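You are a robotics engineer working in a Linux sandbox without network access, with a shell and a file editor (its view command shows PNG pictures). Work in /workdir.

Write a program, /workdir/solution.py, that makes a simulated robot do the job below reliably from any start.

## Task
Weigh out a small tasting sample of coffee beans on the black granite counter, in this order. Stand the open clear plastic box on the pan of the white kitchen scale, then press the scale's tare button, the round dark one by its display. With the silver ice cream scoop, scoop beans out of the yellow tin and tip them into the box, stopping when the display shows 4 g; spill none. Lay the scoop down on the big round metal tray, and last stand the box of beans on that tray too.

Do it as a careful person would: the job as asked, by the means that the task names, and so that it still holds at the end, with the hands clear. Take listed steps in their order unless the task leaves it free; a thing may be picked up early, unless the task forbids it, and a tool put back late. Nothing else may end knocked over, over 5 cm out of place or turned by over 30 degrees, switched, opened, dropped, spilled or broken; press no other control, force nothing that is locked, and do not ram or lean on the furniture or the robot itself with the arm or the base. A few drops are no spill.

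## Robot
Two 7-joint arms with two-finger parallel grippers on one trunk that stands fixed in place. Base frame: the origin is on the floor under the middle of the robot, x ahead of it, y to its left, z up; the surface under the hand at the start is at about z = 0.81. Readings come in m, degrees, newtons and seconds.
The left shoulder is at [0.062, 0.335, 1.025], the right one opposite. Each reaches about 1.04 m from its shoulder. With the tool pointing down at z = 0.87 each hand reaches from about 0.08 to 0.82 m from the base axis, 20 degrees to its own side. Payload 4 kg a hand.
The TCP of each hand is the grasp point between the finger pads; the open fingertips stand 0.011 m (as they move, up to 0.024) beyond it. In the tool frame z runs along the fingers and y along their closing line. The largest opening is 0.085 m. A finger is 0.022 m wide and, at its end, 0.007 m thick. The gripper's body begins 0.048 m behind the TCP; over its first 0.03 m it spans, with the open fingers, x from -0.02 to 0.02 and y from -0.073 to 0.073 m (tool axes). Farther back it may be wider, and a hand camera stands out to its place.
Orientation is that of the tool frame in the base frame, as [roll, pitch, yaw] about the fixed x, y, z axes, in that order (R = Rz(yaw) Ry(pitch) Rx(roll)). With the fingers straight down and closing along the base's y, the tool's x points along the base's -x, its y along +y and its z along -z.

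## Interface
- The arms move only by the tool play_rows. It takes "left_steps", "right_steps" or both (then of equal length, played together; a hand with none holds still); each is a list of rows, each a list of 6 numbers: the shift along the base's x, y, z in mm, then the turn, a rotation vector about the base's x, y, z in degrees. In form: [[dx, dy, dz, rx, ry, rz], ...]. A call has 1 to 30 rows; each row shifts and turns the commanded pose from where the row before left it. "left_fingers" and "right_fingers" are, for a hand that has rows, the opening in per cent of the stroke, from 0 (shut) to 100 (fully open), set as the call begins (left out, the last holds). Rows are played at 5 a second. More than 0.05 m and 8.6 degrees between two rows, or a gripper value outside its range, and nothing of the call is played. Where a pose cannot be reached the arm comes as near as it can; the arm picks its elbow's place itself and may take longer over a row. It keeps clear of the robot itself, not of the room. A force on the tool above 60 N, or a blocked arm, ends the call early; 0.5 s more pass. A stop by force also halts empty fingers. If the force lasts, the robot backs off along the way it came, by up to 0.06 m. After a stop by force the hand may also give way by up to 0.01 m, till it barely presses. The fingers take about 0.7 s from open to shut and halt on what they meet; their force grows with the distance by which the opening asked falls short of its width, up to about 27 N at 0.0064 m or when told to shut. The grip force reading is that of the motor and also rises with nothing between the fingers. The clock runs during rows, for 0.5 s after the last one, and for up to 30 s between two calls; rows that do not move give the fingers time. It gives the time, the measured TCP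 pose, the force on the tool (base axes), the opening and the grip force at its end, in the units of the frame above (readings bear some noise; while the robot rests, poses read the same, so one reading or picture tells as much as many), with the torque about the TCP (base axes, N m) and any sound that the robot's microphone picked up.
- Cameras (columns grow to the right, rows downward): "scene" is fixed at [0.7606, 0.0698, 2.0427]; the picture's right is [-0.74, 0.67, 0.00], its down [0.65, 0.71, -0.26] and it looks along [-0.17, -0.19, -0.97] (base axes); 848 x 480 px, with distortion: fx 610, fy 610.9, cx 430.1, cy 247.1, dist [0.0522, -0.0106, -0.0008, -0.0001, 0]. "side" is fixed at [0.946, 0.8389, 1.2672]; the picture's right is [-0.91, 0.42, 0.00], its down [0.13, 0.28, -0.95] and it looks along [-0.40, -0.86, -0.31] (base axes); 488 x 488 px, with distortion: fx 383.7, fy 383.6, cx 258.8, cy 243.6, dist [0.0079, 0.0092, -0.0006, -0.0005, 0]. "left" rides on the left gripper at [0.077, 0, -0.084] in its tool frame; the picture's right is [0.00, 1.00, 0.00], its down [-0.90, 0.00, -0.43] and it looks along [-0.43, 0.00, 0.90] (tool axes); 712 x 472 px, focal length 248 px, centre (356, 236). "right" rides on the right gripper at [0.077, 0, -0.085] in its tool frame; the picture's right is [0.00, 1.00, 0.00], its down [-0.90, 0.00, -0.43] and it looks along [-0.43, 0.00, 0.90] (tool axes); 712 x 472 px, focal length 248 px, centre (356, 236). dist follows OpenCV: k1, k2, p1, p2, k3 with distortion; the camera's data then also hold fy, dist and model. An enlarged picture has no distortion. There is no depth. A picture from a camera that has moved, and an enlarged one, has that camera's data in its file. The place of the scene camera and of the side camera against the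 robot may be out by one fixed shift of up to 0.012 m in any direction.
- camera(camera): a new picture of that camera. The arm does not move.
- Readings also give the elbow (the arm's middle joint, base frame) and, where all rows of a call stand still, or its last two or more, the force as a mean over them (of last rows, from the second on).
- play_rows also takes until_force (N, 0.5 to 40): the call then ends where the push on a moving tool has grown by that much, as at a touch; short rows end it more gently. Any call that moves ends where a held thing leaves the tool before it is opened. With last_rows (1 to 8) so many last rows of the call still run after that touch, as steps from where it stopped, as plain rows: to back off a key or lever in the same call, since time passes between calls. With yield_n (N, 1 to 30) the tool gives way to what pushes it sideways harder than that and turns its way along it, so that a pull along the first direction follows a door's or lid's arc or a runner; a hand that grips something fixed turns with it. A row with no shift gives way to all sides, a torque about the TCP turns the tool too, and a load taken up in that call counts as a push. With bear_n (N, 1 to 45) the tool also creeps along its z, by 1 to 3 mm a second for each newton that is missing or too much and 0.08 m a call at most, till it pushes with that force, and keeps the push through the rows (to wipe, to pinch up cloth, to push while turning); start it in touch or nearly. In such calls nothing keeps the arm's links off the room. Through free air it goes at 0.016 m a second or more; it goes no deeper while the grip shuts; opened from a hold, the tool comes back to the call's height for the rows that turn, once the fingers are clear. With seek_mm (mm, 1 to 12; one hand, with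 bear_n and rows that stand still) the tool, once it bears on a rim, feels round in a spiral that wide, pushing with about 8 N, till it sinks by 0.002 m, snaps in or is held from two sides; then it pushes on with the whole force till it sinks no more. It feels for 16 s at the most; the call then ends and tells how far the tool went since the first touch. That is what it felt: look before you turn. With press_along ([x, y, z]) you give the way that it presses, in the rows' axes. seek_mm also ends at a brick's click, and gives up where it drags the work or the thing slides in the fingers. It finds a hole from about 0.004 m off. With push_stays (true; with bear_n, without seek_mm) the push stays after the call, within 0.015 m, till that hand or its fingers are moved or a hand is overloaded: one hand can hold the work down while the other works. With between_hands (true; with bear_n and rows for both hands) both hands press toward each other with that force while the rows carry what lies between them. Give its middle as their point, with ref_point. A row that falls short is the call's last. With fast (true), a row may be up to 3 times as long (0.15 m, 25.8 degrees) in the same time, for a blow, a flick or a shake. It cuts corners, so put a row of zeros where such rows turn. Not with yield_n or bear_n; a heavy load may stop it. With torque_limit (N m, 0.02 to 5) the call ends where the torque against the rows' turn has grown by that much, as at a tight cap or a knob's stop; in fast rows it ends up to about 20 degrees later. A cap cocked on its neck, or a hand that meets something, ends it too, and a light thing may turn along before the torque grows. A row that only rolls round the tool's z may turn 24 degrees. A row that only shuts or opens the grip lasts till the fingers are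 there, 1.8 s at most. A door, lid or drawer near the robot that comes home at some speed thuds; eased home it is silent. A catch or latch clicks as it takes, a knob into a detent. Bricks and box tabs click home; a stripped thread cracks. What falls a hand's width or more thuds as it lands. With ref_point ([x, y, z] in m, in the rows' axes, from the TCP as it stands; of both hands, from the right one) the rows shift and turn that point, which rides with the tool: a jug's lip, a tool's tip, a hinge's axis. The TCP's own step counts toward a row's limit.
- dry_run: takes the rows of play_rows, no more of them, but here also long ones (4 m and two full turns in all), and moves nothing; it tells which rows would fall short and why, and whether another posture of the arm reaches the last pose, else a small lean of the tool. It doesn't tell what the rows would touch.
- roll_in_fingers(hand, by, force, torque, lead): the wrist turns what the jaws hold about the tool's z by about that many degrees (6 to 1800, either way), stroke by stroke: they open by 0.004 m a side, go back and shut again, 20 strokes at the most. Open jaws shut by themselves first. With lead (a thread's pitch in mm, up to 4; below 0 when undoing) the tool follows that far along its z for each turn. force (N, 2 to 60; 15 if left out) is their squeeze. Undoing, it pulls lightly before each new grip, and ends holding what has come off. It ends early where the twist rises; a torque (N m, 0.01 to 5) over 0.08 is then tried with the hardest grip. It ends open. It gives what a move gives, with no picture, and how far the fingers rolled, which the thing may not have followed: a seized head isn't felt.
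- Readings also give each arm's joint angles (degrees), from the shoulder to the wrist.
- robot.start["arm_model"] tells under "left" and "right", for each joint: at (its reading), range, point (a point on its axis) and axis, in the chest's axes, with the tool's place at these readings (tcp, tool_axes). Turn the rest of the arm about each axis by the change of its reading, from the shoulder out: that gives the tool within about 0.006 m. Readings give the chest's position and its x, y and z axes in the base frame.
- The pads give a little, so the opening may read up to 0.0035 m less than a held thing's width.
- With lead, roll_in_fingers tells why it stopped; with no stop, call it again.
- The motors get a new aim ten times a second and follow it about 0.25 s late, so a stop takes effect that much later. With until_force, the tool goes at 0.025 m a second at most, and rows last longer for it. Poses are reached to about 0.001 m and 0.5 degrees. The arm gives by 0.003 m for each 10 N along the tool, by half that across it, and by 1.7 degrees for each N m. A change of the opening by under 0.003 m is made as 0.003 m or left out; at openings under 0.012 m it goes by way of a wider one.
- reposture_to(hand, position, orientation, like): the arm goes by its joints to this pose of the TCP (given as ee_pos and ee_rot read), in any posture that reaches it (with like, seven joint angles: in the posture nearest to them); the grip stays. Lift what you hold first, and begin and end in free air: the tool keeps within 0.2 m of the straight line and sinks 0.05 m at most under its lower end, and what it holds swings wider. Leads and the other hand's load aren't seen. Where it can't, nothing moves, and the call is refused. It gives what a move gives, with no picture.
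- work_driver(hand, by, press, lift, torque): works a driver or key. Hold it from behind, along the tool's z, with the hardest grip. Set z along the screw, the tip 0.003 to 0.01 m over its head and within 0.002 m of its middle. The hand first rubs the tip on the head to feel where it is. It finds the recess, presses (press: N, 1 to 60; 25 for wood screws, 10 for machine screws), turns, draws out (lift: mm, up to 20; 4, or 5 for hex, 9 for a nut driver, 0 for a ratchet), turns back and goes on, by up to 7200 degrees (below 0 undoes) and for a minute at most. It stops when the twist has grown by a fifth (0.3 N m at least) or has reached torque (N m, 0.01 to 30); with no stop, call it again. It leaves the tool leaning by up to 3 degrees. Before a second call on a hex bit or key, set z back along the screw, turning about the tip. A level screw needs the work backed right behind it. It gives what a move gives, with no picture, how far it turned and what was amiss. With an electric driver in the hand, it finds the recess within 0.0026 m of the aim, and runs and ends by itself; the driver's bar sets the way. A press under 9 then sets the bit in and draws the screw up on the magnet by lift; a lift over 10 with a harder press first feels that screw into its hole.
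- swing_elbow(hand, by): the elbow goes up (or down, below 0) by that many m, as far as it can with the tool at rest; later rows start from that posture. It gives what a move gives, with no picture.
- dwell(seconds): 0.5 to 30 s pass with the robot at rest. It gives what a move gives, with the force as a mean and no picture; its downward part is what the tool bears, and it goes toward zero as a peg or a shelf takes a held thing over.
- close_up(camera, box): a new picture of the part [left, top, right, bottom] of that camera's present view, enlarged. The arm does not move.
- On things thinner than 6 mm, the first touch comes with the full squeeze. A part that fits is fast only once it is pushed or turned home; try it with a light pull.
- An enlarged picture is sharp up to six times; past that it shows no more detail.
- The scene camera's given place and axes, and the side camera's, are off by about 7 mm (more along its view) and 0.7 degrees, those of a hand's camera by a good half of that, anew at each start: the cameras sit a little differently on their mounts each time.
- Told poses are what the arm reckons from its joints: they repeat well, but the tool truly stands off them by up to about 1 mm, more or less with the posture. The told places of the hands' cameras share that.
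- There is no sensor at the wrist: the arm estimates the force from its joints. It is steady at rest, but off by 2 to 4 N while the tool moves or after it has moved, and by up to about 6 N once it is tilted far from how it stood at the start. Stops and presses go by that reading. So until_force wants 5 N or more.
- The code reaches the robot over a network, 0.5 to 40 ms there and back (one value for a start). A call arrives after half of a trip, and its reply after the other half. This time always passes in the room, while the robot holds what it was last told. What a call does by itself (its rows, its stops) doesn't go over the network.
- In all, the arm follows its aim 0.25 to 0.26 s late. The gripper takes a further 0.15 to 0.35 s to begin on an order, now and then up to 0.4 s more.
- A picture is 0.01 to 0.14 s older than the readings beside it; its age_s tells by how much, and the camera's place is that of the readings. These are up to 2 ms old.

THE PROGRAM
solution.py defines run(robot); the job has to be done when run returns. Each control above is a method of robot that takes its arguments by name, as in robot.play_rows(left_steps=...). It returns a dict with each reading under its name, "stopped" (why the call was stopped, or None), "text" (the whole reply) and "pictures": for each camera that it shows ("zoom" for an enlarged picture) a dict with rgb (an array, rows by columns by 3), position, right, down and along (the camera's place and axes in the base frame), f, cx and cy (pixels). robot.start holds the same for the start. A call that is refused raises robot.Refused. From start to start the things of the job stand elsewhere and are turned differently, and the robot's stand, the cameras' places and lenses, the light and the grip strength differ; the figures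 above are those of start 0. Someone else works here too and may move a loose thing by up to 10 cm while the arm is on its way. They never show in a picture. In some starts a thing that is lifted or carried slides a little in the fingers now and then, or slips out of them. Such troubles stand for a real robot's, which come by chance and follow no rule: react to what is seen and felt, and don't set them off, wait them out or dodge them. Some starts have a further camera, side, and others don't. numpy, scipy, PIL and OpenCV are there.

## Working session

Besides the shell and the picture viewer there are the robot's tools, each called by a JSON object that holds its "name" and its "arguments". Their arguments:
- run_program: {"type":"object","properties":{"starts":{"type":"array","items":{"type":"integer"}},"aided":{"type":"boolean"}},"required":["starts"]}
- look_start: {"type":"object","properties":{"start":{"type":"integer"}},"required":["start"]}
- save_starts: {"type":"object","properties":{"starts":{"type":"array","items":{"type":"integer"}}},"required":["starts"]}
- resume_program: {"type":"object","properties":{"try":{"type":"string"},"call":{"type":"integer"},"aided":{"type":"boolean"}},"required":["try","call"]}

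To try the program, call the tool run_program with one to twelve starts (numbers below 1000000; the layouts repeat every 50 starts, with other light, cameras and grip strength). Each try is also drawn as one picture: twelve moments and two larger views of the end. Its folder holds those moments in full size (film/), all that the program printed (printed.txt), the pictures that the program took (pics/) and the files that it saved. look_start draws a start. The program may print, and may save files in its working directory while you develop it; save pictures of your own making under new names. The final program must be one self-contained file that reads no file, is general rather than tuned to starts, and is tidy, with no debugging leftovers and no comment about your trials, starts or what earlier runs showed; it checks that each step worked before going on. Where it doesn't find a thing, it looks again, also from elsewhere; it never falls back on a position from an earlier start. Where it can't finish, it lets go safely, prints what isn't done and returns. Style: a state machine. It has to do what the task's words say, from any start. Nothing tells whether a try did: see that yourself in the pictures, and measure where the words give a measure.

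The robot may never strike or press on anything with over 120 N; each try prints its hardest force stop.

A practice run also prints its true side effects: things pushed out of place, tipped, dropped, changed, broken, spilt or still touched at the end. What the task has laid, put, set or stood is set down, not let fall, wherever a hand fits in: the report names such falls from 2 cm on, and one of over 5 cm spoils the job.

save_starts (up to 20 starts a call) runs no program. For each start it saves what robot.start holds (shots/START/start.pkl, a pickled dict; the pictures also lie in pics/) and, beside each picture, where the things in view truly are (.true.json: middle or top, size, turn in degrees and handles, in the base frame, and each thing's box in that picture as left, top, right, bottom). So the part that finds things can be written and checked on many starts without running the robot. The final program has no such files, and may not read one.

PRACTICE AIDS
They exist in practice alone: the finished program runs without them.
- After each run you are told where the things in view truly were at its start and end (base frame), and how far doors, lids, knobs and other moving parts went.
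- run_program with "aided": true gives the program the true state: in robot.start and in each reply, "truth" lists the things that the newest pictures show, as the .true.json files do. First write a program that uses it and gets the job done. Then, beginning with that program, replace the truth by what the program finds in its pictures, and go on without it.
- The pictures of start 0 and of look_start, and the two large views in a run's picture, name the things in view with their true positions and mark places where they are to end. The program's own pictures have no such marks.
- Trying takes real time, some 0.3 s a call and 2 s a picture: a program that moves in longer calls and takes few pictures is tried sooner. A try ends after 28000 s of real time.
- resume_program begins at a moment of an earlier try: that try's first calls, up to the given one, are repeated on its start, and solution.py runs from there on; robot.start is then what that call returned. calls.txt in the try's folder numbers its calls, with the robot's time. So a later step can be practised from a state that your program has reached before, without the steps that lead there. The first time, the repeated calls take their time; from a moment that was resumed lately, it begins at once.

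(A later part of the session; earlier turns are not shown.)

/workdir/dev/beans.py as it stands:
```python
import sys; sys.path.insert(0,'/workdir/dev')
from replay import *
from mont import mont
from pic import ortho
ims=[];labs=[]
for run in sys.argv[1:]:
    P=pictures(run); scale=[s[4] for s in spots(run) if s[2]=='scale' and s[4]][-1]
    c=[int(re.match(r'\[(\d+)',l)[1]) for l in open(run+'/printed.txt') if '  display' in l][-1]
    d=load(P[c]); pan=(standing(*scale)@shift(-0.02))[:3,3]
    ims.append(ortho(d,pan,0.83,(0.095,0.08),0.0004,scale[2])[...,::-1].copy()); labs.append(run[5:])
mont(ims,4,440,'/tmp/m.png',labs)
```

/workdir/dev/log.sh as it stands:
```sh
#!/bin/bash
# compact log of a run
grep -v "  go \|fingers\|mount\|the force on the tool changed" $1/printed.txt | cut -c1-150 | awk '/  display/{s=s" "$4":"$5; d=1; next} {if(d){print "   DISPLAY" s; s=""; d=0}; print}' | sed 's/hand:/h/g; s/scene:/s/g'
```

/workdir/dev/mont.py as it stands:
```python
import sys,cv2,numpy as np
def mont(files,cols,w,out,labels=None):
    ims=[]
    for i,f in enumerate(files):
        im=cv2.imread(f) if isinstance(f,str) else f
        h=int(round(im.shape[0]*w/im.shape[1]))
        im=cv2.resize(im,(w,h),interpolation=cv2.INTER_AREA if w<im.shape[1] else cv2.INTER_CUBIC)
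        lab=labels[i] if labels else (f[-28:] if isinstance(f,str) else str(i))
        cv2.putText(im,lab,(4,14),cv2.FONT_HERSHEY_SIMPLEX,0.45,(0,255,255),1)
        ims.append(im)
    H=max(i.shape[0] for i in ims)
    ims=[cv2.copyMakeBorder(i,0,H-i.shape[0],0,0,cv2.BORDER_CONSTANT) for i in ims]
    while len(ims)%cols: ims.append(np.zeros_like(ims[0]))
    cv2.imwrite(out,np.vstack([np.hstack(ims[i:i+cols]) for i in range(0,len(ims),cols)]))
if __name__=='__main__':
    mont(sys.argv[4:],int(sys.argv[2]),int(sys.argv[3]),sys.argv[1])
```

{"name": "run_program", "arguments": {"starts": [0,2,6,13,9,10,11,12], "aided": true}}

```text
start 0: the program ran to its end; ended at 364 s after 218 calls; force stops 0; side effects: none; picture: runs/020_start0/film.png
truly, at the start (base frame, m): food box middle [0.5, -0.296, 0.84], turned -90.0 degrees; kitchen scale pan top [0.638, -0.096, 0.828], turned -90.0 degrees; kitchen scale tare button middle [0.534, -0.151, 0.829], slid to -0.0 (shut 0.0, open 0.002); ice cream scoop middle [0.484, 0.248, 0.823], turned 31.0 degrees; coffee bean tin middle [0.793, 0.08, 0.852], turned -91.0 degrees; serving tray middle [0.848, -0.439, 0.819], turned 95.0 degrees; lid middle [0.48, -0.496, 0.818], turned -90.0 degrees; kitchen scale middle [0.62, -0.096, 0.819], turned -90.0 degrees
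truly, at the end (base frame, m): food box middle [0.879, -0.42, 0.844], turned 120.0 degrees; kitchen scale pan top [0.638, -0.096, 0.828], turned -90.0 degrees; kitchen scale tare button middle [0.534, -0.151, 0.829], slid to -0.0 (shut 0.0, open 0.002); ice cream scoop middle [0.774, -0.425, 0.827], turned -60.0 degrees; coffee bean tin middle [0.791, 0.077, 0.852], turned -93.0 degrees; serving tray middle [0.848, -0.439, 0.819], turned 95.0 degrees; lid middle [0.48, -0.496, 0.818], turned -90.0 degrees
truly, parts that move: kitchen scale tare button slides from 0 (shut) to 2 (open) mm: -0 at the start, -0 to 1.6 on the way, -0 at the end
   display scene 4
[186 299s]   display scene 4
[186 299s] STATE lay_scoop cpu 32.1
[187 299s]   spot tray fixed (0.849 -0.437 -0) err [1.2 2.3] yaw 0.0
[188 301s]   go left [ 608  205 1035] off 0.0 mm 0.0 w 26.6 q [-19  48 -32  54 -15  90 100]
[189 306s]   go left [ 742 -372  965] off 0.6 mm 0.5 w 26.6 q [ 40  76  -8  15 -21  34  34]
[190 306s]   spot tray hand (0.849 -0.440 -0) err [ 0.7 -1.2] yaw 0.0
[191 312s]   feel left short 3.2 [1.4, -0.7, 2.1]
[192 314s]   fingers left 60 w 51.1
[193 314s]   go left [ 743 -372  885] off 1.6 mm 0.2 w 51.1 q [ 38  80 -14  22 -23  25  42]
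[195 321s]   reposture left [-60.9  17.7  -0.8  80.7   0.   81.5  29.9] [-62.   17.8  -2.7  80.6   0.8  81.6  29.3]
[196 321s]   spot tray fixed (0.849 -0.437 -0) err [1.2 2.3] yaw 0.0
[196 321s]   spot scoop fixed (0.774 -0.426 -60) err [-0.2 -1.1] yaw 0.0
[196 321s] STATE return_tin cpu 33.9
[197 326s]   go left [541  75 935] off 0.7 mm 0.4 w 30.3 q [ -3  33 -37  94  13  42  25]
[198 326s]   spot tin hand (0.579 0.097 0) err [-0.2 -0.1] yaw 0.0
[199 328s]   feel left short 1.0 [1.1, -0.2, 0.8]
[200 330s]   fingers left 0 w 5.6
[201 330s]   go left [540  76 901] off 0.9 mm 0.0 w 5.6 q [ -2  35 -35  97  14  37  24]
[202 333s]   go left [754  58 901] off 1.4 mm 0.5 w 5.6 q [  6  61 -32  42  16  66  37]
[203 335s]   feel left short 4.4 [0.2, -1.0, 1.3]
[204 337s]   fingers left 35 w 30.0
[205 338s]   go left [754  58 934] off 3.2 mm 0.1 w 30.0 q [  7  60 -31  38  15  70  36]
[205 338s] STATE box_to_tray cpu 34.2
[206 342s]   go left [ 280  710 1070] off 0.5 mm 0.2 w 30.0 q [-61  18  -1  81   0  81  30]
[207 345s]   go right [605 -95 931] off 0.9 mm 0.2 w 34.0 q [35 48  2 59 19 79 52]
[208 345s]   spot box hand (0.647 -0.093 -90) err [1.2 1.2] yaw 0.4
[209 349s]   feel right short 1.5 [3.3, 0.9, 0.0]
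[210 350s]   fingers right 0 w 7.0
[211 351s]   go right [606 -93 912] off 0.5 mm 0.1 w 7.0 q [35 49  2 60 19 77 51]
[212 355s]   go right [ 843 -440  912] off 0.5 mm 0.2 w 7.0 q [ -4  67  -7  21  20  76 119]
[213 355s]   spot tray hand NOT SEEN
[214 358s]   feel right short 1.6 [2.2, 0.4, 1.7]
[215 359s]   fingers right 40 w 34.0
[216 360s]   go right [ 843 -441  916] off 1.5 mm 0.1 w 34.0 q [ -4  67  -7  21  20  76 119]
[216 360s] STATE finish cpu 35.5
[217 364s]   go right [ 280 -710 1070] off 1.0 mm 0.3 w 34.0 q [-44  18  24  81  -7  82  37]
[218 364s]   spot tray fixed (0.849 -0.437 -0) err [1.2 2.3] yaw 0.0
[218 364s]   spot box fixed (0.879 -0.418 -60) err [-0.4  2.4] yaw 0.0
Done.

start 2: the program ran to its end; ended at 329 s after 215 calls; force stops 0; side effects: none; picture: runs/020_start2/film.png
truly, at the start (base frame, m): food box middle [0.415, -0.095, 0.84], turned -13.0 degrees; kitchen scale pan top [0.588, 0.11, 0.828], turned -90.0 degrees; kitchen scale tare button middle [0.484, 0.055, 0.829], slid to -0.0 (shut 0.0, open 0.002); ice cream scoop middle [0.612, 0.672, 0.823], turned 83.0 degrees; coffee bean tin middle [0.422, 0.34, 0.852], turned 48.0 degrees; serving tray middle [0.84, -0.396, 0.819], turned -115.0 degrees; lid middle [0.43, -0.29, 0.818], turned -90.0 degrees; kitchen scale middle [0.57, 0.11, 0.819], turned -90.0 degrees
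truly, at the end (base frame, m): food box middle [0.809, -0.433, 0.844], turned 100.0 degrees; kitchen scale pan top [0.588, 0.11, 0.828], turned -90.0 degrees; kitchen scale tare button middle [0.484, 0.055, 0.829], slid to -0.0 (shut 0.0, open 0.002); ice cream scoop middle [0.841, -0.301, 0.827], turned -20.0 degrees; coffee bean tin middle [0.417, 0.349, 0.852], turned 52.0 degrees; serving tray middle [0.84, -0.396, 0.819], turned -115.0 degrees
truly, parts that move: kitchen scale tare button slides from 0 (shut) to 2 (open) mm: -0 at the start, -0 to 1.7 on the way, -0 at the end; counter linen top drawer slides from 0 (shut) to 424 (open) mm: 0 at the start, 0 to 0 on the way, 0 at the end; counter linen middle drawer slides from 0 (shut) to 424 (open) mm: 0 at the start, 0 to 0 on the way, 0 at the end
 w 26.9 q [  51    8   15  122   28   57 -113]
[184 276s]   grip lean 60.3 [-54.   -0.8  21.1] err [-0.9  0.5  1.4]
[184 276s]   spot tin hand (0.415 0.349 0) err [-1.9 -0. ] yaw 0.0
[185 277s]   go left [ 364  259 1027] off 0.2 mm 0.5 w 26.9 q [  51    2   14  114   26   70 -108]
[185 277s] STATE check_weight cpu 28.6
[186 277s]   display scene 4
[188 278s]   display scene 4
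[190 279s]   display scene 4
[190 279s] STATE lay_scoop cpu 28.7
[191 279s]   spot tray fixed (0.839 -0.396 -0) err [-1.2 -0.5] yaw 0.0
[192 280s]   go left [ 364  259 1027] off 0.1 mm 0.1 w 26.9 q [  51    2   14  114   26   70 -108]
[193 287s]   go left [ 790 -283  934] off 0.3 mm 0.4 w 26.9 q [ 47  72   0  30  50  31 -60]
[194 287s]   spot tray hand (0.840 -0.398 -0) err [ 0.  -2.4] yaw 0.0
[195 292s]   feel left short 1.6 [-0.8, 3.7, -0.7]
[196 293s]   fingers left 60 w 50.8
[197 294s]   go left [ 790 -282  884] off 0.6 mm 0.1 w 50.8 q [ 48  75   3  32  54  27 -68]
[198 298s]   go left [ 280  710 1070] off 1.7 mm 0.1 w 50.8 q [-38  19  32  82 -10  83  40]
[199 298s]   spot tray fixed (0.839 -0.396 -0) err [-1.  -0.1] yaw 0.0
[199 298s]   spot scoop fixed (0.843 -0.302 -20) err [ 2.3 -1.2] yaw 0.0
[199 298s] STATE return_tin cpu 30.5
[199 298s] STATE box_to_tray cpu 30.5
[200 304s]   go right [556 110 931] off 0.9 mm 0.3 w 33.7 q [ 33  54 -30  48  30  79  34]
[201 304s]   spot box hand NOT SEEN
[202 307s]   go right [ 566   54 1053] off 0.7 mm 0.1 w 33.7 q [ 25  45 -32  43  20  88  14]
[203 307s]   spot box hand (0.598 0.112 -90) err [0.1 0.2] yaw 0.2
[204 309s]   go right [556 112 931] off 0.7 mm 0.3 w 33.7 q [ 33  54 -30  48  30  79  34]
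[205 309s]   spot box hand (0.598 0.112 -90) err [0.1 0.2] yaw 0.2
[206 312s]   feel right short 0.6 [1.3, 1.9, -0.3]
[207 314s]   fingers right 0 w 6.8
[208 315s]   go right [557 112 912] off 0.7 mm 0.4 w 6.8 q [ 33  55 -30  50  30  76  33]
[209 321s]   go right [ 768 -439  912] off 0.7 mm 0.5 w 6.8 q [-18  64 -35  31  30  83 100]
[210 321s]   spot tray hand (0.840 -0.396 -0) err [-0.2 -0.4] yaw 0.0
[211 323s]   feel right short 2.2 [-0.8, 1.9, 2.6]
[212 325s]   fingers right 40 w 34.0
[213 326s]   go right [ 768 -440  914] off 1.0 mm 0.0 w 34.0 q [-18  64 -35  31  30  83 101]
[213 326s] STATE finish cpu 33.7
[214 329s]   go right [ 280 -710 1070] off 0.5 mm 0.4 w 34.0 q [-68  18 -11  80   3  82  27]
[215 329s]   spot tray fixed (0.839 -0.396 -0) err [-1.1 -0.2] yaw 0.0
[215 329s]   spot box fixed (0.809 -0.430 -80) err [0.3 3. ] yaw -0.0
Done.

start 6: the program ran to its end; ended at 343 s after 210 calls; force stops 0; side effects: none; picture: runs/020_start6/film.png
truly, at the start (base frame, m): food box middle [0.45, -0.235, 0.84], turned 179.0 degrees; kitchen scale pan top [0.588, -0.066, 0.828], turned -90.0 degrees; kitchen scale tare button middle [0.484, -0.121, 0.829], slid to -0.0 (shut 0.0, open 0.002); ice cream scoop middle [0.607, 0.199, 0.823], turned -35.0 degrees; coffee bean tin middle [0.381, 0.218, 0.852], turned -52.0 degrees; serving tray middle [0.812, -0.577, 0.819], turned 92.0 degrees; lid middle [0.43, -0.466, 0.818], turned -90.0 degrees; kitchen scale middle [0.57, -0.066, 0.819], turned -90.0 degrees
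truly, at the end (base frame, m): food box middle [0.765, -0.611, 0.844], turned 40.0 degrees; kitchen scale pan top [0.588, -0.066, 0.828], turned -90.0 degrees; kitchen scale tare button middle [0.484, -0.121, 0.829], slid to -0.0 (shut 0.0, open 0.002); ice cream scoop middle [0.782, -0.485, 0.827], turned 0.0 degrees; coffee bean tin middle [0.378, 0.213, 0.852], turned -58.0 degrees; serving tray middle [0.812, -0.577, 0.819], turned 92.0 degrees; lid middle [0.43, -0.466, 0.818], turned -90.0 degrees
truly, parts that move: kitchen scale tare button slides from 0 (shut) to 2 (open) mm: -0 at the start, -0 to 1.5 on the way, -0 at the end; counter linen top drawer slides from 0 (shut) to 424 (open) mm: 0 at the start, 0 to 0 on the way, 0 at the end; counter linen middle drawer slides from 0 (shut) to 424 (open) mm: 0 at the start, 0 to 0 on the way, 0 at the end
0.574 -0) err [-0.5  2.5] yaw 0.0
[179 278s]   go left [ 286  161 1027] off 0.0 mm 0.0 w 26.9 q [  45    4  -36  122   41   76 -128]
[180 284s]   go left [ 625 -315  961] off 1.0 mm 0.4 w 26.9 q [ 61  73 -22  27  82  70 -87]
[181 290s]   feel left short 10.6 [-0.5, -2.0, 10.8]
[182 292s]   fingers left 60 w 51.3
[184 293s]   go left [ 626 -316  888] off 0.9 mm 0.2 w 51.3 q [ 61  77 -20  30  85  66 -96]
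[185 300s]   go left [ 280  710 1070] off 0.6 mm 0.4 w 51.3 q [-41  18  28  82  -9  82  38]
[186 303s]   go right [ 640 -315  884] off 0.7 mm 0.1 w 51.5 q [ 12  45  22  71 -16  67  10]
[187 303s]   spot scoop hand (0.682 -0.314 -1) err [-0.2  1.8] yaw -0.6
[188 306s]   feel right short 0.8 [-0.1, 1.7, 0.8]
[189 308s]   fingers right 0 w 26.9
[190 310s]   go right [ 642 -313  868] off 1.6 mm 0.2 w 26.9 q [ 13  47  22  72 -18  65  10]
[191 312s]   go right [ 742 -484  868] off 0.9 mm 0.4 w 26.9 q [ -9  67  20  27 -18  88  17]
[192 312s]   spot tray hand NOT SEEN
[193 314s]   feel right short 3.4 [0.7, 1.4, 4.6]
[194 316s]   fingers right 60 w 50.8
[195 317s]   go right [ 742 -484  890] off 3.8 mm 0.0 w 50.8 q [ -9  66  20  25 -18  91  17]
[196 319s]   go right [ 280 -710 1070] off 0.6 mm 0.4 w 50.8 q [-37  19  34  82 -10  82  40]
[197 319s]   spot tray fixed (0.813 -0.574 -0) err [1.3 3. ] yaw 0.0
[197 319s]   spot scoop fixed (0.782 -0.484 3) err [-0.4  0.7] yaw 3.0
[197 319s] STATE return_tin cpu 35.4
[197 319s] STATE box_to_tray cpu 35.4
[198 324s]   go right [556 -63 931] off 0.5 mm 0.3 w 34.0 q [ 24  36 -10  78  11  61  53]
[199 324s]   spot box hand (0.594 -0.065 -90) err [ 0.5 -0.4] yaw -1.0
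[200 326s]   go right [552 -65 921] off 1.0 mm 0.4 w 34.0 q [ 24  36 -10  80  11  59  52]
[201 328s]   feel right short 0.6 [1.4, 3.5, 0.8]
[202 329s]   fingers right 0 w 6.9
[203 330s]   go right [552 -65 912] off 0.5 mm 0.1 w 6.9 q [ 24  37 -10  81  11  57  53]
[204 336s]   go right [ 739 -581  912] off 0.8 mm 0.4 w 6.9 q [-18  63   3  26   1  85  60]
[205 336s]   spot tray hand (0.812 -0.575 -0) err [0.3 2.2] yaw 0.0
[206 338s]   feel right short 2.5 [-0.1, 2.5, 2.4]
[207 339s]   fingers right 40 w 34.0
[208 340s]   go right [ 739 -580  915] off 1.0 mm 0.0 w 34.0 q [-18  64   3  25   1  86  59]
[208 340s] STATE finish cpu 36.8
[209 343s]   go right [ 280 -710 1070] off 0.9 mm 0.4 w 34.0 q [-46  18  20  81  -6  82  36]
[210 343s]   spot tray fixed (0.814 -0.574 -0) err [1.5 2.8] yaw 0.0
[210 343s]   spot box fixed (0.765 -0.609 -140) err [-0.4  2.5] yaw 0.0
Done.

start 13: the program ran to its end; ended at 238 s after 136 calls; force stops 0; side effects: none; picture: runs/020_start13/film.png
truly, at the start (base frame, m): food box middle [0.498, -0.069, 0.84], turned 177.0 degrees; kitchen scale pan top [0.638, 0.094, 0.828], turned -90.0 degrees; kitchen scale tare button middle [0.534, 0.039, 0.829], slid to -0.0 (shut 0.0, open 0.002); ice cream scoop middle [0.709, 0.317, 0.823], turned 21.0 degrees; coffee bean tin middle [0.459, 0.279, 0.852], turned 180.0 degrees; serving tray middle [0.875, -0.297, 0.819], turned 44.0 degrees; kitchen scale middle [0.62, 0.094, 0.819], turned -90.0 degrees; lid middle [0.48, -0.306, 0.818], turned -90.0 degrees
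truly, at the end (base frame, m): food box middle [0.813, -0.332, 0.844], turned 61.0 degrees; kitchen scale pan top [0.638, 0.094, 0.828], turned -90.0 degrees; kitchen scale tare button middle [0.534, 0.039, 0.829], slid to -0.0 (shut 0.0, open 0.002); ice cream scoop middle [0.88, -0.204, 0.827], turned -20.0 degrees; coffee bean tin middle [0.459, 0.28, 0.852], turned -178.0 degrees; serving tray middle [0.875, -0.297, 0.819], turned 44.0 degrees
truly, parts that move: kitchen scale tare button slides from 0 (shut) to 2 (open) mm: -0 at the start, -0 to 1.5 on the way, -0 at the end
.0
[103 171s]   go left [384 199 960] off 1.0 mm 0.3 w 26.6 q [ 66  50  14  95  38  96 -20]
[105 177s]   go left [405 187 964] off 0.9 mm 0.3 w 26.6 q [ 63  16  33 109  11  58 -97]
[106 183s]   go left [ 405  309 1000] off 0.4 mm 0.2 w 26.6 q [ -1  25  51 121 -58  92   5]
[108 191s]   go left [405 187 964] off 1.0 mm 0.1 w 26.6 q [ 65  17  35 109  10  58 -97]
[109 191s]   grip lean 51.4 [-56.5  -0.1  23.4] err [-0.3 -1.   2.8]
[109 191s]   spot tin hand (0.458 0.279 0) err [-0.6 -0.7] yaw 0.0
[110 192s]   go left [ 404  187 1027] off 1.2 mm 0.0 w 26.6 q [ 66  12  35 102  12  70 -96]
[110 192s] STATE check_weight cpu 22.4
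[111 192s]   display scene 4
[113 193s]   display scene 4
[115 195s]   display scene 4
[115 195s] STATE lay_scoop cpu 22.5
[116 195s]   spot tray fixed (0.876 -0.297 0) err [0.5 0.2] yaw 0.0
[117 196s]   go left [ 405  188 1027] off 0.0 mm 0.0 w 26.6 q [ 66  12  35 102  12  70 -96]
[118 202s]   go left [ 826 -183  942] off 0.8 mm 0.1 w 26.6 q [ 39  67   5  29  16  38 -28]
[119 202s]   spot tray hand (0.874 -0.295 0) err [-1.  2.] yaw 0.0
[120 207s]   feel left short 2.5 [-1.6, -0.4, 2.5]
[121 208s]   fingers left 60 w 51.1
[122 209s]   go left [ 826 -184  886] off 1.0 mm 0.1 w 51.1 q [ 40  70   7  34  16  32 -30]
[123 213s]   go left [ 280  710 1070] off 1.5 mm 0.5 w 51.1 q [-34  19  38  82 -12  83  41]
[124 213s]   spot tray fixed (0.876 -0.297 0) err [0.6 0.3] yaw 0.0
[124 213s]   spot scoop fixed (0.882 -0.203 -23) err [1.9 0.7] yaw -3.0
[124 213s] STATE return_tin cpu 24.2
[124 213s] STATE box_to_tray cpu 24.2
[125 219s]   go right [606  95 931] off 0.6 mm 0.4 w 34.0 q [ 35  57 -18  38  21  82  44]
[126 219s]   spot box hand (0.648 0.097 90) err [0.8 1.9] yaw 0.1
[127 222s]   feel right short 0.5 [-1.7, -0.6, 2.6]
[128 223s]   fingers right 0 w 6.7
[129 225s]   go right [606  97 912] off 0.3 mm 0.0 w 6.7 q [ 34  58 -18  39  20  80  43]
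[130 230s]   go right [ 779 -310  912] off 0.3 mm 0.4 w 6.7 q [  0  63 -13  28  16  84  54]
[131 230s]   spot tray hand (0.873 -0.298 0) err [-1.5 -0.5] yaw 0.0
[132 233s]   feel right short 0.6 [-1.5, 0.7, -0.4]
[133 234s]   fingers right 40 w 34.0
[134 235s]   go right [ 779 -310  916] off 0.9 mm 0.1 w 34.0 q [  1  64 -12  26  15  86  54]
[134 235s] STATE finish cpu 25.6
[135 238s]   go right [ 280 -710 1070] off 0.6 mm 0.4 w 34.0 q [-53  18  10  81  -3  82  33]
[136 238s]   spot tray fixed (0.876 -0.297 0) err [0.6 0.3] yaw 0.0
[136 238s]   spot box fixed (0.814 -0.330 63) err [0.5 1.8] yaw 2.0
Done.

start 9: the program ran to its end; ended at 291 s after 184 calls; force stops 0; side effects: none; picture: runs/020_start9/film.png
truly, at the start (base frame, m): food box middle [0.375, -0.045, 0.84], turned 94.0 degrees; kitchen scale pan top [0.588, 0.127, 0.828], turned -90.0 degrees; kitchen scale tare button middle [0.484, 0.072, 0.829], slid to -0.0 (shut 0.0, open 0.002); ice cream scoop middle [0.505, 0.596, 0.823], turned 87.0 degrees; coffee bean tin middle [0.617, 0.451, 0.852], turned 84.0 degrees; serving tray middle [0.768, -0.237, 0.819], turned 147.0 degrees; lid middle [0.43, -0.273, 0.818], turned -90.0 degrees; kitchen scale middle [0.57, 0.127, 0.819], turned -90.0 degrees
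truly, at the end (base frame, m): food box middle [0.764, -0.239, 0.844], turned 160.0 degrees; kitchen scale pan top [0.588, 0.127, 0.828], turned -90.0 degrees; kitchen scale tare button middle [0.484, 0.072, 0.829], slid to -0.0 (shut 0.0, open 0.002); ice cream scoop middle [0.799, -0.155, 0.827], turned -20.0 degrees; coffee bean tin middle [0.62, 0.451, 0.852], turned 87.0 degrees; serving tray middle [0.768, -0.237, 0.819], turned 147.0 degrees
truly, parts that move: kitchen scale tare button slides from 0 (shut) to 2 (open) mm: -0 at the start, -0 to 1.5 on the way, -0 at the end
 [-0.5 -0.1] yaw 0.0
[151 227s]   go left [546 378 961] off 0.9 mm 0.3 w 26.9 q [ 33  53   5  92  63  90 -15]
[153 233s]   go left [546 378 961] off 1.0 mm 0.4 w 26.9 q [  3  22   4  97   9  52 -49]
[154 238s]   go left [534 451 982] off 1.2 mm 0.4 w 26.9 q [-60  36 -14 114 -74  64   7]
[156 245s]   go left [546 378 961] off 0.8 mm 0.1 w 26.9 q [  3  23   4  96   9  52 -50]
[157 245s]   grip lean 47.5 [-55.1   0.2  22.2] err [-0.5  0.   3. ]
[157 245s]   spot tin hand (0.620 0.451 0) err [-0.5  0. ] yaw 0.0
[158 246s]   go left [ 546  378 1028] off 0.3 mm 0.1 w 26.9 q [  3  19   4  88   9  64 -47]
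[158 246s] STATE check_weight cpu 28.9
[159 246s]   display scene 4
[161 247s]   display scene 4
[163 248s]   display scene 4
[163 248s] STATE lay_scoop cpu 29.0
[164 248s]   spot tray fixed (0.765 -0.239 -0) err [-2.5 -1.9] yaw 0.0
[165 250s]   go left [ 546  378 1029] off 0.0 mm 0.0 w 26.9 q [  3  19   4  88   9  64 -47]
[166 255s]   go left [ 745 -135  937] off 1.1 mm 0.2 w 26.9 q [ 39  51  -1  66  43  22 -54]
[167 255s]   spot tray hand (0.767 -0.237 -0) err [-1.1 -0.1] yaw 0.0
[168 260s]   feel left short 1.7 [-1.5, -0.8, 1.1]
[169 261s]   fingers left 60 w 51.1
[170 262s]   go left [ 744 -135  886] off 0.6 mm 0.4 w 51.1 q [ 42  55   5  69  46  15 -61]
[171 266s]   go left [ 280  710 1070] off 0.7 mm 0.5 w 51.1 q [-45  18  21  82  -6  82  36]
[172 266s]   spot tray fixed (0.765 -0.239 -0) err [-2.5 -1.9] yaw 0.0
[172 266s]   spot scoop fixed (0.797 -0.157 -23) err [-1.5 -1.8] yaw -3.0
[172 266s] STATE return_tin cpu 30.8
[172 266s] STATE box_to_tray cpu 30.8
[173 272s]   go right [555 127 931] off 0.6 mm 0.2 w 33.5 q [ 36  55 -28  44  29  80  34]
[174 272s]   spot box hand (0.597 0.125 90) err [-0.9 -1.2] yaw -0.0
[175 275s]   feel right short 0.7 [1.1, 0.7, 2.8]
[176 276s]   fingers right 0 w 6.6
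[177 277s]   go right [556 125 912] off 1.1 mm 0.3 w 6.6 q [ 35  56 -29  47  30  78  33]
[178 282s]   go right [ 751 -278  912] off 0.5 mm 0.6 w 6.6 q [ -9  65 -47  32  36  87 145]
[179 282s]   spot tray hand NOT SEEN
[180 285s]   feel right short 2.0 [-0.2, 1.3, 6.2]
[181 286s]   fingers right 40 w 33.9
[182 287s]   go right [ 751 -279  916] off 0.5 mm 0.0 w 33.9 q [ -9  65 -47  31  35  88 147]
[182 287s] STATE finish cpu 32.3
[183 291s]   go right [ 280 -710 1070] off 0.9 mm 0.4 w 33.9 q [-67  18 -10  80   3  82  27]
[184 291s]   spot tray fixed (0.765 -0.239 -0) err [-2.5 -1.8] yaw 0.0
[184 291s]   spot box fixed (0.762 -0.237 160) err [-2.3  1.5] yaw 0.0
Done.

start 10: the program ran to its end; ended at 312 s after 211 calls; force stops 0; side effects: none; picture: runs/020_start10/film.png
truly, at the start (base frame, m): food box middle [0.402, -0.107, 0.84], turned -25.0 degrees; kitchen scale pan top [0.588, 0.068, 0.828], turned -90.0 degrees; kitchen scale tare button middle [0.484, 0.013, 0.829], slid to -0.0 (shut 0.0, open 0.002); ice cream scoop middle [0.382, 0.364, 0.823], turned -99.0 degrees; coffee bean tin middle [0.702, 0.349, 0.852], turned 129.0 degrees; serving tray middle [0.852, -0.299, 0.819], turned 74.0 degrees; kitchen scale middle [0.57, 0.068, 0.819], turned -90.0 degrees; lid middle [0.43, -0.332, 0.818], turned -90.0 degrees; enamel mug middle [0.75, 0.503, 0.848], turned -90.0 degrees
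truly, at the end (base frame, m): food box middle [0.819, -0.314, 0.844], turned 120.0 degrees; kitchen scale pan top [0.588, 0.068, 0.828], turned -90.0 degrees; kitchen scale tare button middle [0.484, 0.013, 0.829], slid to -0.0 (shut 0.0, open 0.002); ice cream scoop middle [0.884, -0.206, 0.827], turned -40.0 degrees; coffee bean tin middle [0.707, 0.348, 0.852], turned 130.0 degrees; serving tray middle [0.852, -0.299, 0.819], turned 74.0 degrees
truly, parts that move: kitchen scale tare button slides from 0 (shut) to 2 (open) mm: -0 at the start, -0 to 1.5 on the way, -0 at the end
79 254s]   go left [609 322 957] off 0.6 mm 0.2 w 26.7 q [  5  23  -1 101  16  34 -32]
[180 259s]   go left [628 367 981] off 1.0 mm 0.3 w 26.7 q [-50  38 -28 103 -65  45 -10]
[182 265s]   go left [609 322 957] off 0.9 mm 0.2 w 26.7 q [  6  23   0 101  16  33 -32]
[183 265s]   grip lean 60.1 [-53.    0.3  18.5] err [2.5 0.7 2.4]
[183 265s]   spot tin hand (0.709 0.348 -0) err [2.1 0.1] yaw 0.0
[184 266s]   go left [ 608  322 1025] off 0.7 mm 0.1 w 26.7 q [  5  18  -1  94  13  45 -28]
[184 266s] STATE check_weight cpu 28.3
[185 266s]   display scene 4
[187 268s]   display scene 4
[189 269s]   display scene 4
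[189 269s] STATE lay_scoop cpu 28.5
[190 269s]   spot tray fixed (0.851 -0.297 0) err [-1.2  2.2] yaw 0.0
[191 270s]   go left [ 608  322 1024] off 0.0 mm 0.0 w 26.7 q [  5  18  -1  94  13  45 -28]
[192 275s]   go left [ 844 -173  934] off 0.7 mm 0.5 w 26.7 q [ 21  66 -26  49  36   9 -11]
[193 275s]   spot tray hand (0.855 -0.301 0) err [ 3.  -1.9] yaw 0.0
[194 280s]   feel left short 1.5 [-1.5, 0.3, 3.5]
[195 281s]   fingers left 60 w 50.8
[196 282s]   go left [ 844 -173  884] off 0.8 mm 0.0 w 50.8 q [ 22  70 -23  50  35   4 -11]
[197 287s]   go left [ 280  710 1070] off 1.0 mm 0.3 w 50.8 q [-58  18   3  81  -1  82  31]
[198 287s]   spot tray fixed (0.851 -0.297 0) err [-1.2  2.2] yaw 0.0
[198 287s]   spot scoop fixed (0.885 -0.206 -40) err [1.4 0.2] yaw -0.0
[198 287s] STATE return_tin cpu 30.2
[198 287s] STATE box_to_tray cpu 30.2
[199 293s]   go right [556  70 931] off 1.0 mm 0.1 w 34.5 q [ 22  55 -51  57  46  80  26]
[200 293s]   spot box hand (0.598 0.066 -90) err [ 0.1 -1.1] yaw 0.1
[201 294s]   go right [556  66 921] off 1.2 mm 0.0 w 34.5 q [ 21  55 -51  59  46  78  26]
[202 296s]   feel right short 0.9 [1.9, -0.4, -0.8]
[203 298s]   fingers right 0 w 6.7
[204 299s]   go right [555  66 912] off 0.7 mm 0.1 w 6.7 q [ 21  56 -51  60  47  78  26]
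[205 304s]   go right [ 784 -335  912] off 1.0 mm 0.5 w 6.7 q [-11  69 -56  25  49  89 110]
[206 304s]   spot tray hand (0.852 -0.297 0) err [-0.2  2.3] yaw 0.0
[207 306s]   feel right short 2.6 [1.8, 1.0, 0.6]
[208 308s]   fingers right 40 w 34.0
[209 309s]   go right [ 784 -336  915] off 0.5 mm 0.1 w 34.0 q [-10  70 -58  21  51  92 112]
[209 309s] STATE finish cpu 31.6
[210 312s]   go right [ 280 -710 1070] off 0.3 mm 0.2 w 34.0 q [-87  22 -41  80  14  83  17]
[211 312s]   spot tray fixed (0.851 -0.297 0) err [-1.2  2.1] yaw 0.0
[211 312s]   spot box fixed (0.818 -0.311 -60) err [-0.5  3.1] yaw 0.0
Done.

start 11: the program ran to its end; ended at 326 s after 196 calls; force stops 0; side effects: none; picture: runs/020_start11/film.png
truly, at the start (base frame, m): food box middle [0.457, -0.226, 0.84], turned -11.0 degrees; kitchen scale pan top [0.702, 0.0, 0.828], turned -90.0 degrees; kitchen scale tare button middle [0.598, -0.055, 0.829], slid to -0.0 (shut 0.0, open 0.002); ice cream scoop middle [0.686, 0.522, 0.823], turned -39.0 degrees; coffee bean tin middle [0.872, 0.146, 0.852], turned 119.0 degrees; serving tray middle [0.903, -0.339, 0.819], turned -180.0 degrees; kitchen scale middle [0.684, 0.0, 0.819], turned -90.0 degrees; lid middle [0.544, -0.4, 0.818], turned -90.0 degrees
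truly, at the end (base frame, m): food box middle [0.934, -0.303, 0.844], turned 180.0 degrees; kitchen scale pan top [0.702, 0.0, 0.828], turned -90.0 degrees; kitchen scale tare button middle [0.598, -0.055, 0.829], slid to -0.0 (shut 0.0, open 0.002); ice cream scoop middle [0.811, -0.358, 0.827], turned -61.0 degrees; coffee bean tin middle [0.87, 0.145, 0.852], turned 122.0 degrees; serving tray middle [0.903, -0.339, 0.819], turned -180.0 degrees
truly, parts that move: kitchen scale tare button slides from 0 (shut) to 2 (open) mm: -0 at the start, -0 to 1.5 on the way, -0 at the end
  0.6] yaw 0.0
[167 262s]   go left [ 613  269 1031] off 0.1 mm 0.0 w 26.9 q [-29  44 -49  62   8  81  79]
[168 268s]   go left [ 783 -310  936] off 1.0 mm 0.4 w 26.9 q [ 29  77 -35  24   1  29  39]
[169 268s]   spot tray hand (0.899 -0.336 -0) err [-4.2  2.9] yaw 0.0
[170 273s]   feel left short 1.7 [3.1, 1.8, 4.4]
[171 274s]   fingers left 60 w 51.1
[172 276s]   go left [ 784 -310  884] off 1.9 mm 0.1 w 51.1 q [ 28  81 -37  25   0  25  43]
[173 282s]   go left [ 280  710 1070] off 0.9 mm 0.1 w 51.1 q [-31  20  43  82 -14  84  44]
[174 282s]   spot tray fixed (0.903 -0.338 -0) err [0.1 0.6] yaw 0.0
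[174 282s]   spot scoop fixed (0.816 -0.359 -57) err [ 4.7 -0.8] yaw 4.0
[174 282s] STATE return_tin cpu 34.6
[175 287s]   go left [591 130 935] off 1.0 mm 0.3 w 30.1 q [ 11  24  -7 111 -23  12  34]
[176 287s]   spot tin hand (0.612 0.168 -0) err [-0.7  2.8] yaw 0.0
[177 290s]   feel left short 0.7 [-0.6, -0.5, 0.5]
[178 292s]   fingers left 0 w 8.8
[179 292s]   go left [590 129 901] off 0.5 mm 0.1 w 8.8 q [  7  28 -12 113 -24   6  37]
[180 296s]   go left [849 111 901] off 1.1 mm 0.1 w 8.8 q [ 12  57   3  52 -20  39  31]
[181 298s]   stopped stopped in row 5 (left hand): the force on the tool changed by as much as was asked; the c
[181 298s]   feel left short 5.4 [0.8, -1.3, 0.2]
[182 299s]   fingers left 35 w 30.4
[183 300s]   go left [849 111 935] off 0.6 mm 0.0 w 30.4 q [ 13  55   3  50 -20  43  29]
[183 300s] STATE box_to_tray cpu 34.8
[184 303s]   go left [ 280  710 1070] off 0.3 mm 0.2 w 30.1 q [-34  20  38  82 -12  83  42]
[185 307s]   go right [670   0 931] off 0.7 mm 0.2 w 33.9 q [  3  50 -26  65 -15  51  83]
[186 307s]   spot box hand (0.710 0.000 90) err [-0.8 -0.6] yaw 0.1
[187 311s]   feel right short 1.1 [-1.1, 0.0, 3.2]
[188 312s]   fingers right 0 w 7.3
[189 313s]   go right [669   0 897] off 0.3 mm 0.0 w 7.3 q [  2  53 -27  68 -15  47  85]
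[190 318s]   go right [ 933 -261  897] off 1.1 mm 0.2 w 7.3 q [ 14  69  27  28 -16  51  -2]
[191 318s]   spot tray hand (0.902 -0.338 -0) err [-0.8  1.5] yaw 0.0
[192 320s]   feel right short 1.8 [-0.6, -0.7, 2.2]
[193 322s]   fingers right 40 w 33.9
[194 323s]   go right [ 934 -261  917] off 1.4 mm 0.0 w 33.9 q [ 13  68  26  26 -16  54  -3]
[194 323s] STATE finish cpu 36.3
[195 326s]   go right [ 280 -710 1070] off 1.0 mm 0.2 w 33.9 q [-30  20  44  82 -14  84  44]
[196 326s]   spot tray fixed (0.903 -0.338 -0) err [0.2 0.7] yaw 0.0
[196 326s]   spot box fixed (0.933 -0.301 -0) err [-0.8  1.7] yaw 0.0
Done.

start 12: the program ran to its end; ended at 277 s after 153 calls; force stops 0; side effects: none; picture: runs/020_start12/film.png
truly, at the start (base frame, m): food box middle [0.395, -0.289, 0.84], turned -3.0 degrees; kitchen scale pan top [0.588, -0.042, 0.828], turned -90.0 degrees; kitchen scale tare button middle [0.484, -0.097, 0.829], slid to -0.0 (shut 0.0, open 0.002); ice cream scoop middle [0.413, 0.245, 0.823], turned -123.0 degrees; coffee bean tin middle [0.79, 0.212, 0.852], turned -102.0 degrees; serving tray middle [0.791, -0.445, 0.819], turned -157.0 degrees; lid middle [0.43, -0.442, 0.818], turned -90.0 degrees; kitchen scale middle [0.57, -0.042, 0.819], turned -90.0 degrees
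truly, at the end (base frame, m): food box middle [0.79, -0.448, 0.844], turned -60.0 degrees; kitchen scale pan top [0.588, -0.042, 0.828], turned -90.0 degrees; kitchen scale tare button middle [0.484, -0.097, 0.829], slid to -0.0 (shut 0.0, open 0.002); ice cream scoop middle [0.699, -0.467, 0.827], turned -60.0 degrees; coffee bean tin middle [0.79, 0.215, 0.852], turned -94.0 degrees; serving tray middle [0.791, -0.445, 0.819], turned -157.0 degrees; lid middle [0.43, -0.442, 0.818], turned -90.0 degrees
truly, parts that move: kitchen scale tare button slides from 0 (shut) to 2 (open) mm: -0 at the start, -0 to 1.5 on the way, -0 at the end; counter linen top drawer slides from 0 (shut) to 424 (open) mm: 0 at the start, 0 to 0 on the way, 0 at the end; counter linen middle drawer slides from 0 (shut) to 424 (open) mm: 0 at the start, 0 to 0 on the way, 0 at the end
447 -0) err [-0.8 -1.9] yaw 0.0
[122 210s]   go left [ 604  240 1030] off 0.0 mm 0.0 w 26.8 q [-17  43 -33  57  -2  88  96]
[123 217s]   go left [ 670 -418  935] off 0.6 mm 0.3 w 26.8 q [ 45  71 -10  33 -17  19  30]
[124 217s]   spot tray hand (0.793 -0.445 -0) err [ 1.8 -0.5] yaw 0.0
[125 222s]   feel left short 2.3 [-2.1, 0.1, 1.6]
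[126 223s]   fingers left 60 w 51.1
[127 225s]   go left [ 670 -418  884] off 1.4 mm 0.0 w 51.1 q [ 44  75 -14  34 -16  14  33]
[129 233s]   reposture left [-61.1  17.8  -1.4  80.5   0.3  81.7  29.6] [-62.   17.8  -2.7  80.6   0.8  81.6  29.3]
[130 233s]   spot tray fixed (0.791 -0.446 -0) err [ 0.1 -1.4] yaw 0.0
[130 233s]   spot scoop fixed (0.712 -0.467 -63) err [12.8  0.3] yaw -3.0
[130 233s] STATE return_tin cpu 27.6
[131 238s]   go left [533 140 935] off 1.9 mm 0.2 w 30.4 q [  0  38 -38  82  24  68  49]
[132 238s]   spot tin hand (0.578 0.141 0) err [1.8 1.9] yaw 0.0
[133 240s]   feel left short 1.8 [-0.9, -1.0, 1.0]
[134 242s]   fingers left 0 w 4.3
[135 242s]   go left [534 142 901] off 1.0 mm 0.2 w 4.3 q [  0  40 -36  85  25  63  48]
[136 245s]   go left [748 214 901] off 1.0 mm 0.2 w 4.3 q [  5  67 -31  22  28  93  74]
[137 247s]   feel left short 5.2 [-2.2, -1.4, 5.0]
[138 248s]   fingers left 35 w 30.1
[139 249s]   go left [748 213 935] off 4.3 mm 0.6 w 30.1 q [  7  70 -30  10  28 102  78]
[139 249s] STATE box_to_tray cpu 27.9
[140 253s]   go left [ 280  710 1070] off 1.5 mm 0.5 w 30.1 q [-62  18  -2  80   1  82  29]
[141 257s]   go right [557 -42 931] off 0.7 mm 0.2 w 34.0 q [32 37  1 76  4 61 56]
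[142 257s]   spot box hand (0.597 -0.044 90) err [-1.2  0.1] yaw -0.9
[143 258s]   go right [555 -44 921] off 0.8 mm 0.3 w 34.0 q [32 37  1 78  4 59 57]
[144 261s]   feel right short 0.8 [0.8, 0.1, 2.1]
[145 262s]   fingers right 0 w 6.8
[146 263s]   go right [555 -44 912] off 0.6 mm 0.2 w 6.8 q [32 38  0 78  4 58 56]
[147 268s]   go right [ 754 -468  912] off 0.8 mm 0.3 w 6.8 q [-16  61  -9  31   3  83 131]
[148 268s]   spot tray hand (0.790 -0.445 -0) err [-0.7  0.4] yaw 0.0
[149 271s]   feel right short 1.6 [1.1, 0.5, 5.8]
[150 272s]   fingers right 40 w 34.0
[151 273s]   go right [ 754 -467  915] off 0.2 mm 0.0 w 34.0 q [-16  60 -10  33   3  82 131]
[151 273s] STATE finish cpu 29.4
[152 276s]   go right [ 280 -710 1070] off 0.4 mm 0.2 w 34.0 q [-40  18  29  82  -9  82  39]
[153 276s]   spot tray fixed (0.790 -0.447 -0) err [-0.5 -1.7] yaw 0.0
[153 276s]   spot box fixed (0.790 -0.447 120) err [0.3 1.2] yaw 0.0
Done.
```

```bash
cd /workdir; for r in runs/020_*; do echo == $r; grep -v "^\[" $r/printed.txt | head; grep -c "FORECAST OFF" $r/printed.txt; grep "FORECAST OFF\|sound" $r/printed.txt | cut -c1-170| head -6; grep "STATE" $r/printed.txt | awk '{printf "%s ", $4}'; echo;  dev/log.sh $r | grep DISPLAY | cut -c1-200; done; python dev/beans.py runs/020_*
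```

```text
== runs/020_start0
Done.
0
survey box_to_scale tare fetch_tin take_scoop turn_scoop take_scoop dig pour dig pour empty_scoop check_weight lay_scoop return_tin box_to_tray finish 
   DISPLAY sNone
   DISPLAY h80
   DISPLAY s80 s0
   DISPLAY s0 s0 s0 s0 s0 s0 s0 s0 s0 s2 s2 s2 s2 s2
   DISPLAY s2 s2 s2 s2 s2 s2 s2 s2 s3 s3 s3 s3 s3 s3 s3 s3 s3 s3 s4 s4 s4 s4
   DISPLAY s4 s4 s4
== runs/020_start10
Done.
0
survey box_to_scale tare fetch_tin take_scoop turn_scoop take_scoop dig pour dig pour empty_scoop check_weight lay_scoop return_tin box_to_tray finish 
   DISPLAY sNone
   DISPLAY h80
   DISPLAY h80 h0
   DISPLAY s0 s0 s0 s0 s0 s0 s0 s2 s2 s3 s3 s3 s3 s3 s3 s3 s3 s3 s3
   DISPLAY s3 s3 s3 s3 s3 s3 s3 s3 s3 s3 s3 s3 s3 s3 s3 s3 s3 s3 s3 s4 s4 s4 s4
   DISPLAY s4 s4 s4
== runs/020_start11
Done.
0
survey box_to_scale tare fetch_tin take_scoop dig pour dig pour empty_scoop check_weight lay_scoop return_tin box_to_tray finish 
   DISPLAY sNone
   DISPLAY h80
   DISPLAY sNone
   DISPLAY h0
   DISPLAY s0 sNone
   DISPLAY h0 h0 h0 h0 h0 h0 h0 h2 h3 h3 h3 h3 h3 h3 h3 h3 h3
   DISPLAY s3 sNone
   DISPLAY h3 h3 h4 h4 h4 h4
   DISPLAY s4 s4 s4
== runs/020_start12
Done.
0
survey box_to_scale tare fetch_tin take_scoop dig pour empty_scoop check_weight lay_scoop return_tin box_to_tray finish 
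   DISPLAY sNone
   DISPLAY h80
   DISPLAY s80 s0
   DISPLAY s0 sNone
   DISPLAY h0 h0 h0 h0 h0 h0 h2 h3 h3 h4 h4 h4 h4
   DISPLAY s4 s4 s4
== runs/020_start13
Done.
1
[40 88s]   go left [658 298 885] off 0.6 mm 0.3 w 51.1 q [ 53  47  56 116  40 -11 -85] FORECAST OFF [-1 -1 -2  0 -7  1  8]
survey box_to_scale tare fetch_tin take_scoop dig pour empty_scoop check_weight lay_scoop return_tin box_to_tray finish 
   DISPLAY s80
   DISPLAY s80 s0
   DISPLAY s0 s0 sNone
   DISPLAY h0 h0 h0 h2 h2 h2 h2 h3 h3 h3 h3 h3 h4 h4 h4 h4
   DISPLAY s4 s4 s4
== runs/020_start2
Done.
0
survey box_to_scale tare fetch_tin take_scoop dig pour dig pour empty_scoop check_weight lay_scoop return_tin box_to_tray finish 
   DISPLAY sNone
   DISPLAY h80
   DISPLAY h80 h0
   DISPLAY sNone
   DISPLAY h0 h0 h0 h0 h0 h0 h0 h2 h2 h3 h3 h3 h3 h3 h3 h3 h3 h3 h3
   DISPLAY sNone
   DISPLAY h3 h3 h3 h3 h3 h3 h3 h3 h3 h3 h3 h3 h3 h3 h3 h3 h3 h3 h3 h3 h3 h4 h4 h4 h4
   DISPLAY s4 s4 s4
== runs/020_start6
Done.
1
[170 273s]   go left [286 161 966] off 0.8 mm 0.4 w 26.9 q [  48   12  -36  129   47   70 -142] FORECAST OFF [ 7 -2  9  0 -1 -2  3]
survey box_to_scale tare fetch_tin take_scoop turn_scoop take_scoop dig pour dig pour empty_scoop check_weight lay_scoop return_tin box_to_tray finish 
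   DISPLAY sNone
   DISPLAY h80
   DISPLAY sNone
   DISPLAY h0
   DISPLAY s0 s0 s0 s0 s0 s0 s0 s0 s2 s2 s2 s3 s3 s3 s3 s3
   DISPLAY s3 s3 s3 s3 s3 s3 s3 s3 s3 s3 s3 s3 s4 s4 s4 s20
   DISPLAY s4 s4 s4
== runs/020_start9
Done.
0
survey box_to_scale tare fetch_tin take_scoop dig pour dig pour empty_scoop check_weight lay_scoop return_tin box_to_tray finish 
   DISPLAY sNone
   DISPLAY h80
   DISPLAY s80 s0
   DISPLAY sNone
   DISPLAY h0 h0 h0 h0 h0 h0 h0 h2 h2 h3 h3 h3 h3 h3 h3 h3 h3 h3 h3
   DISPLAY sNone
   DISPLAY h3 h3 h3 h3 h3 h3 h3 h4 h4 h4 h4
   DISPLAY s4 s4 s4
```

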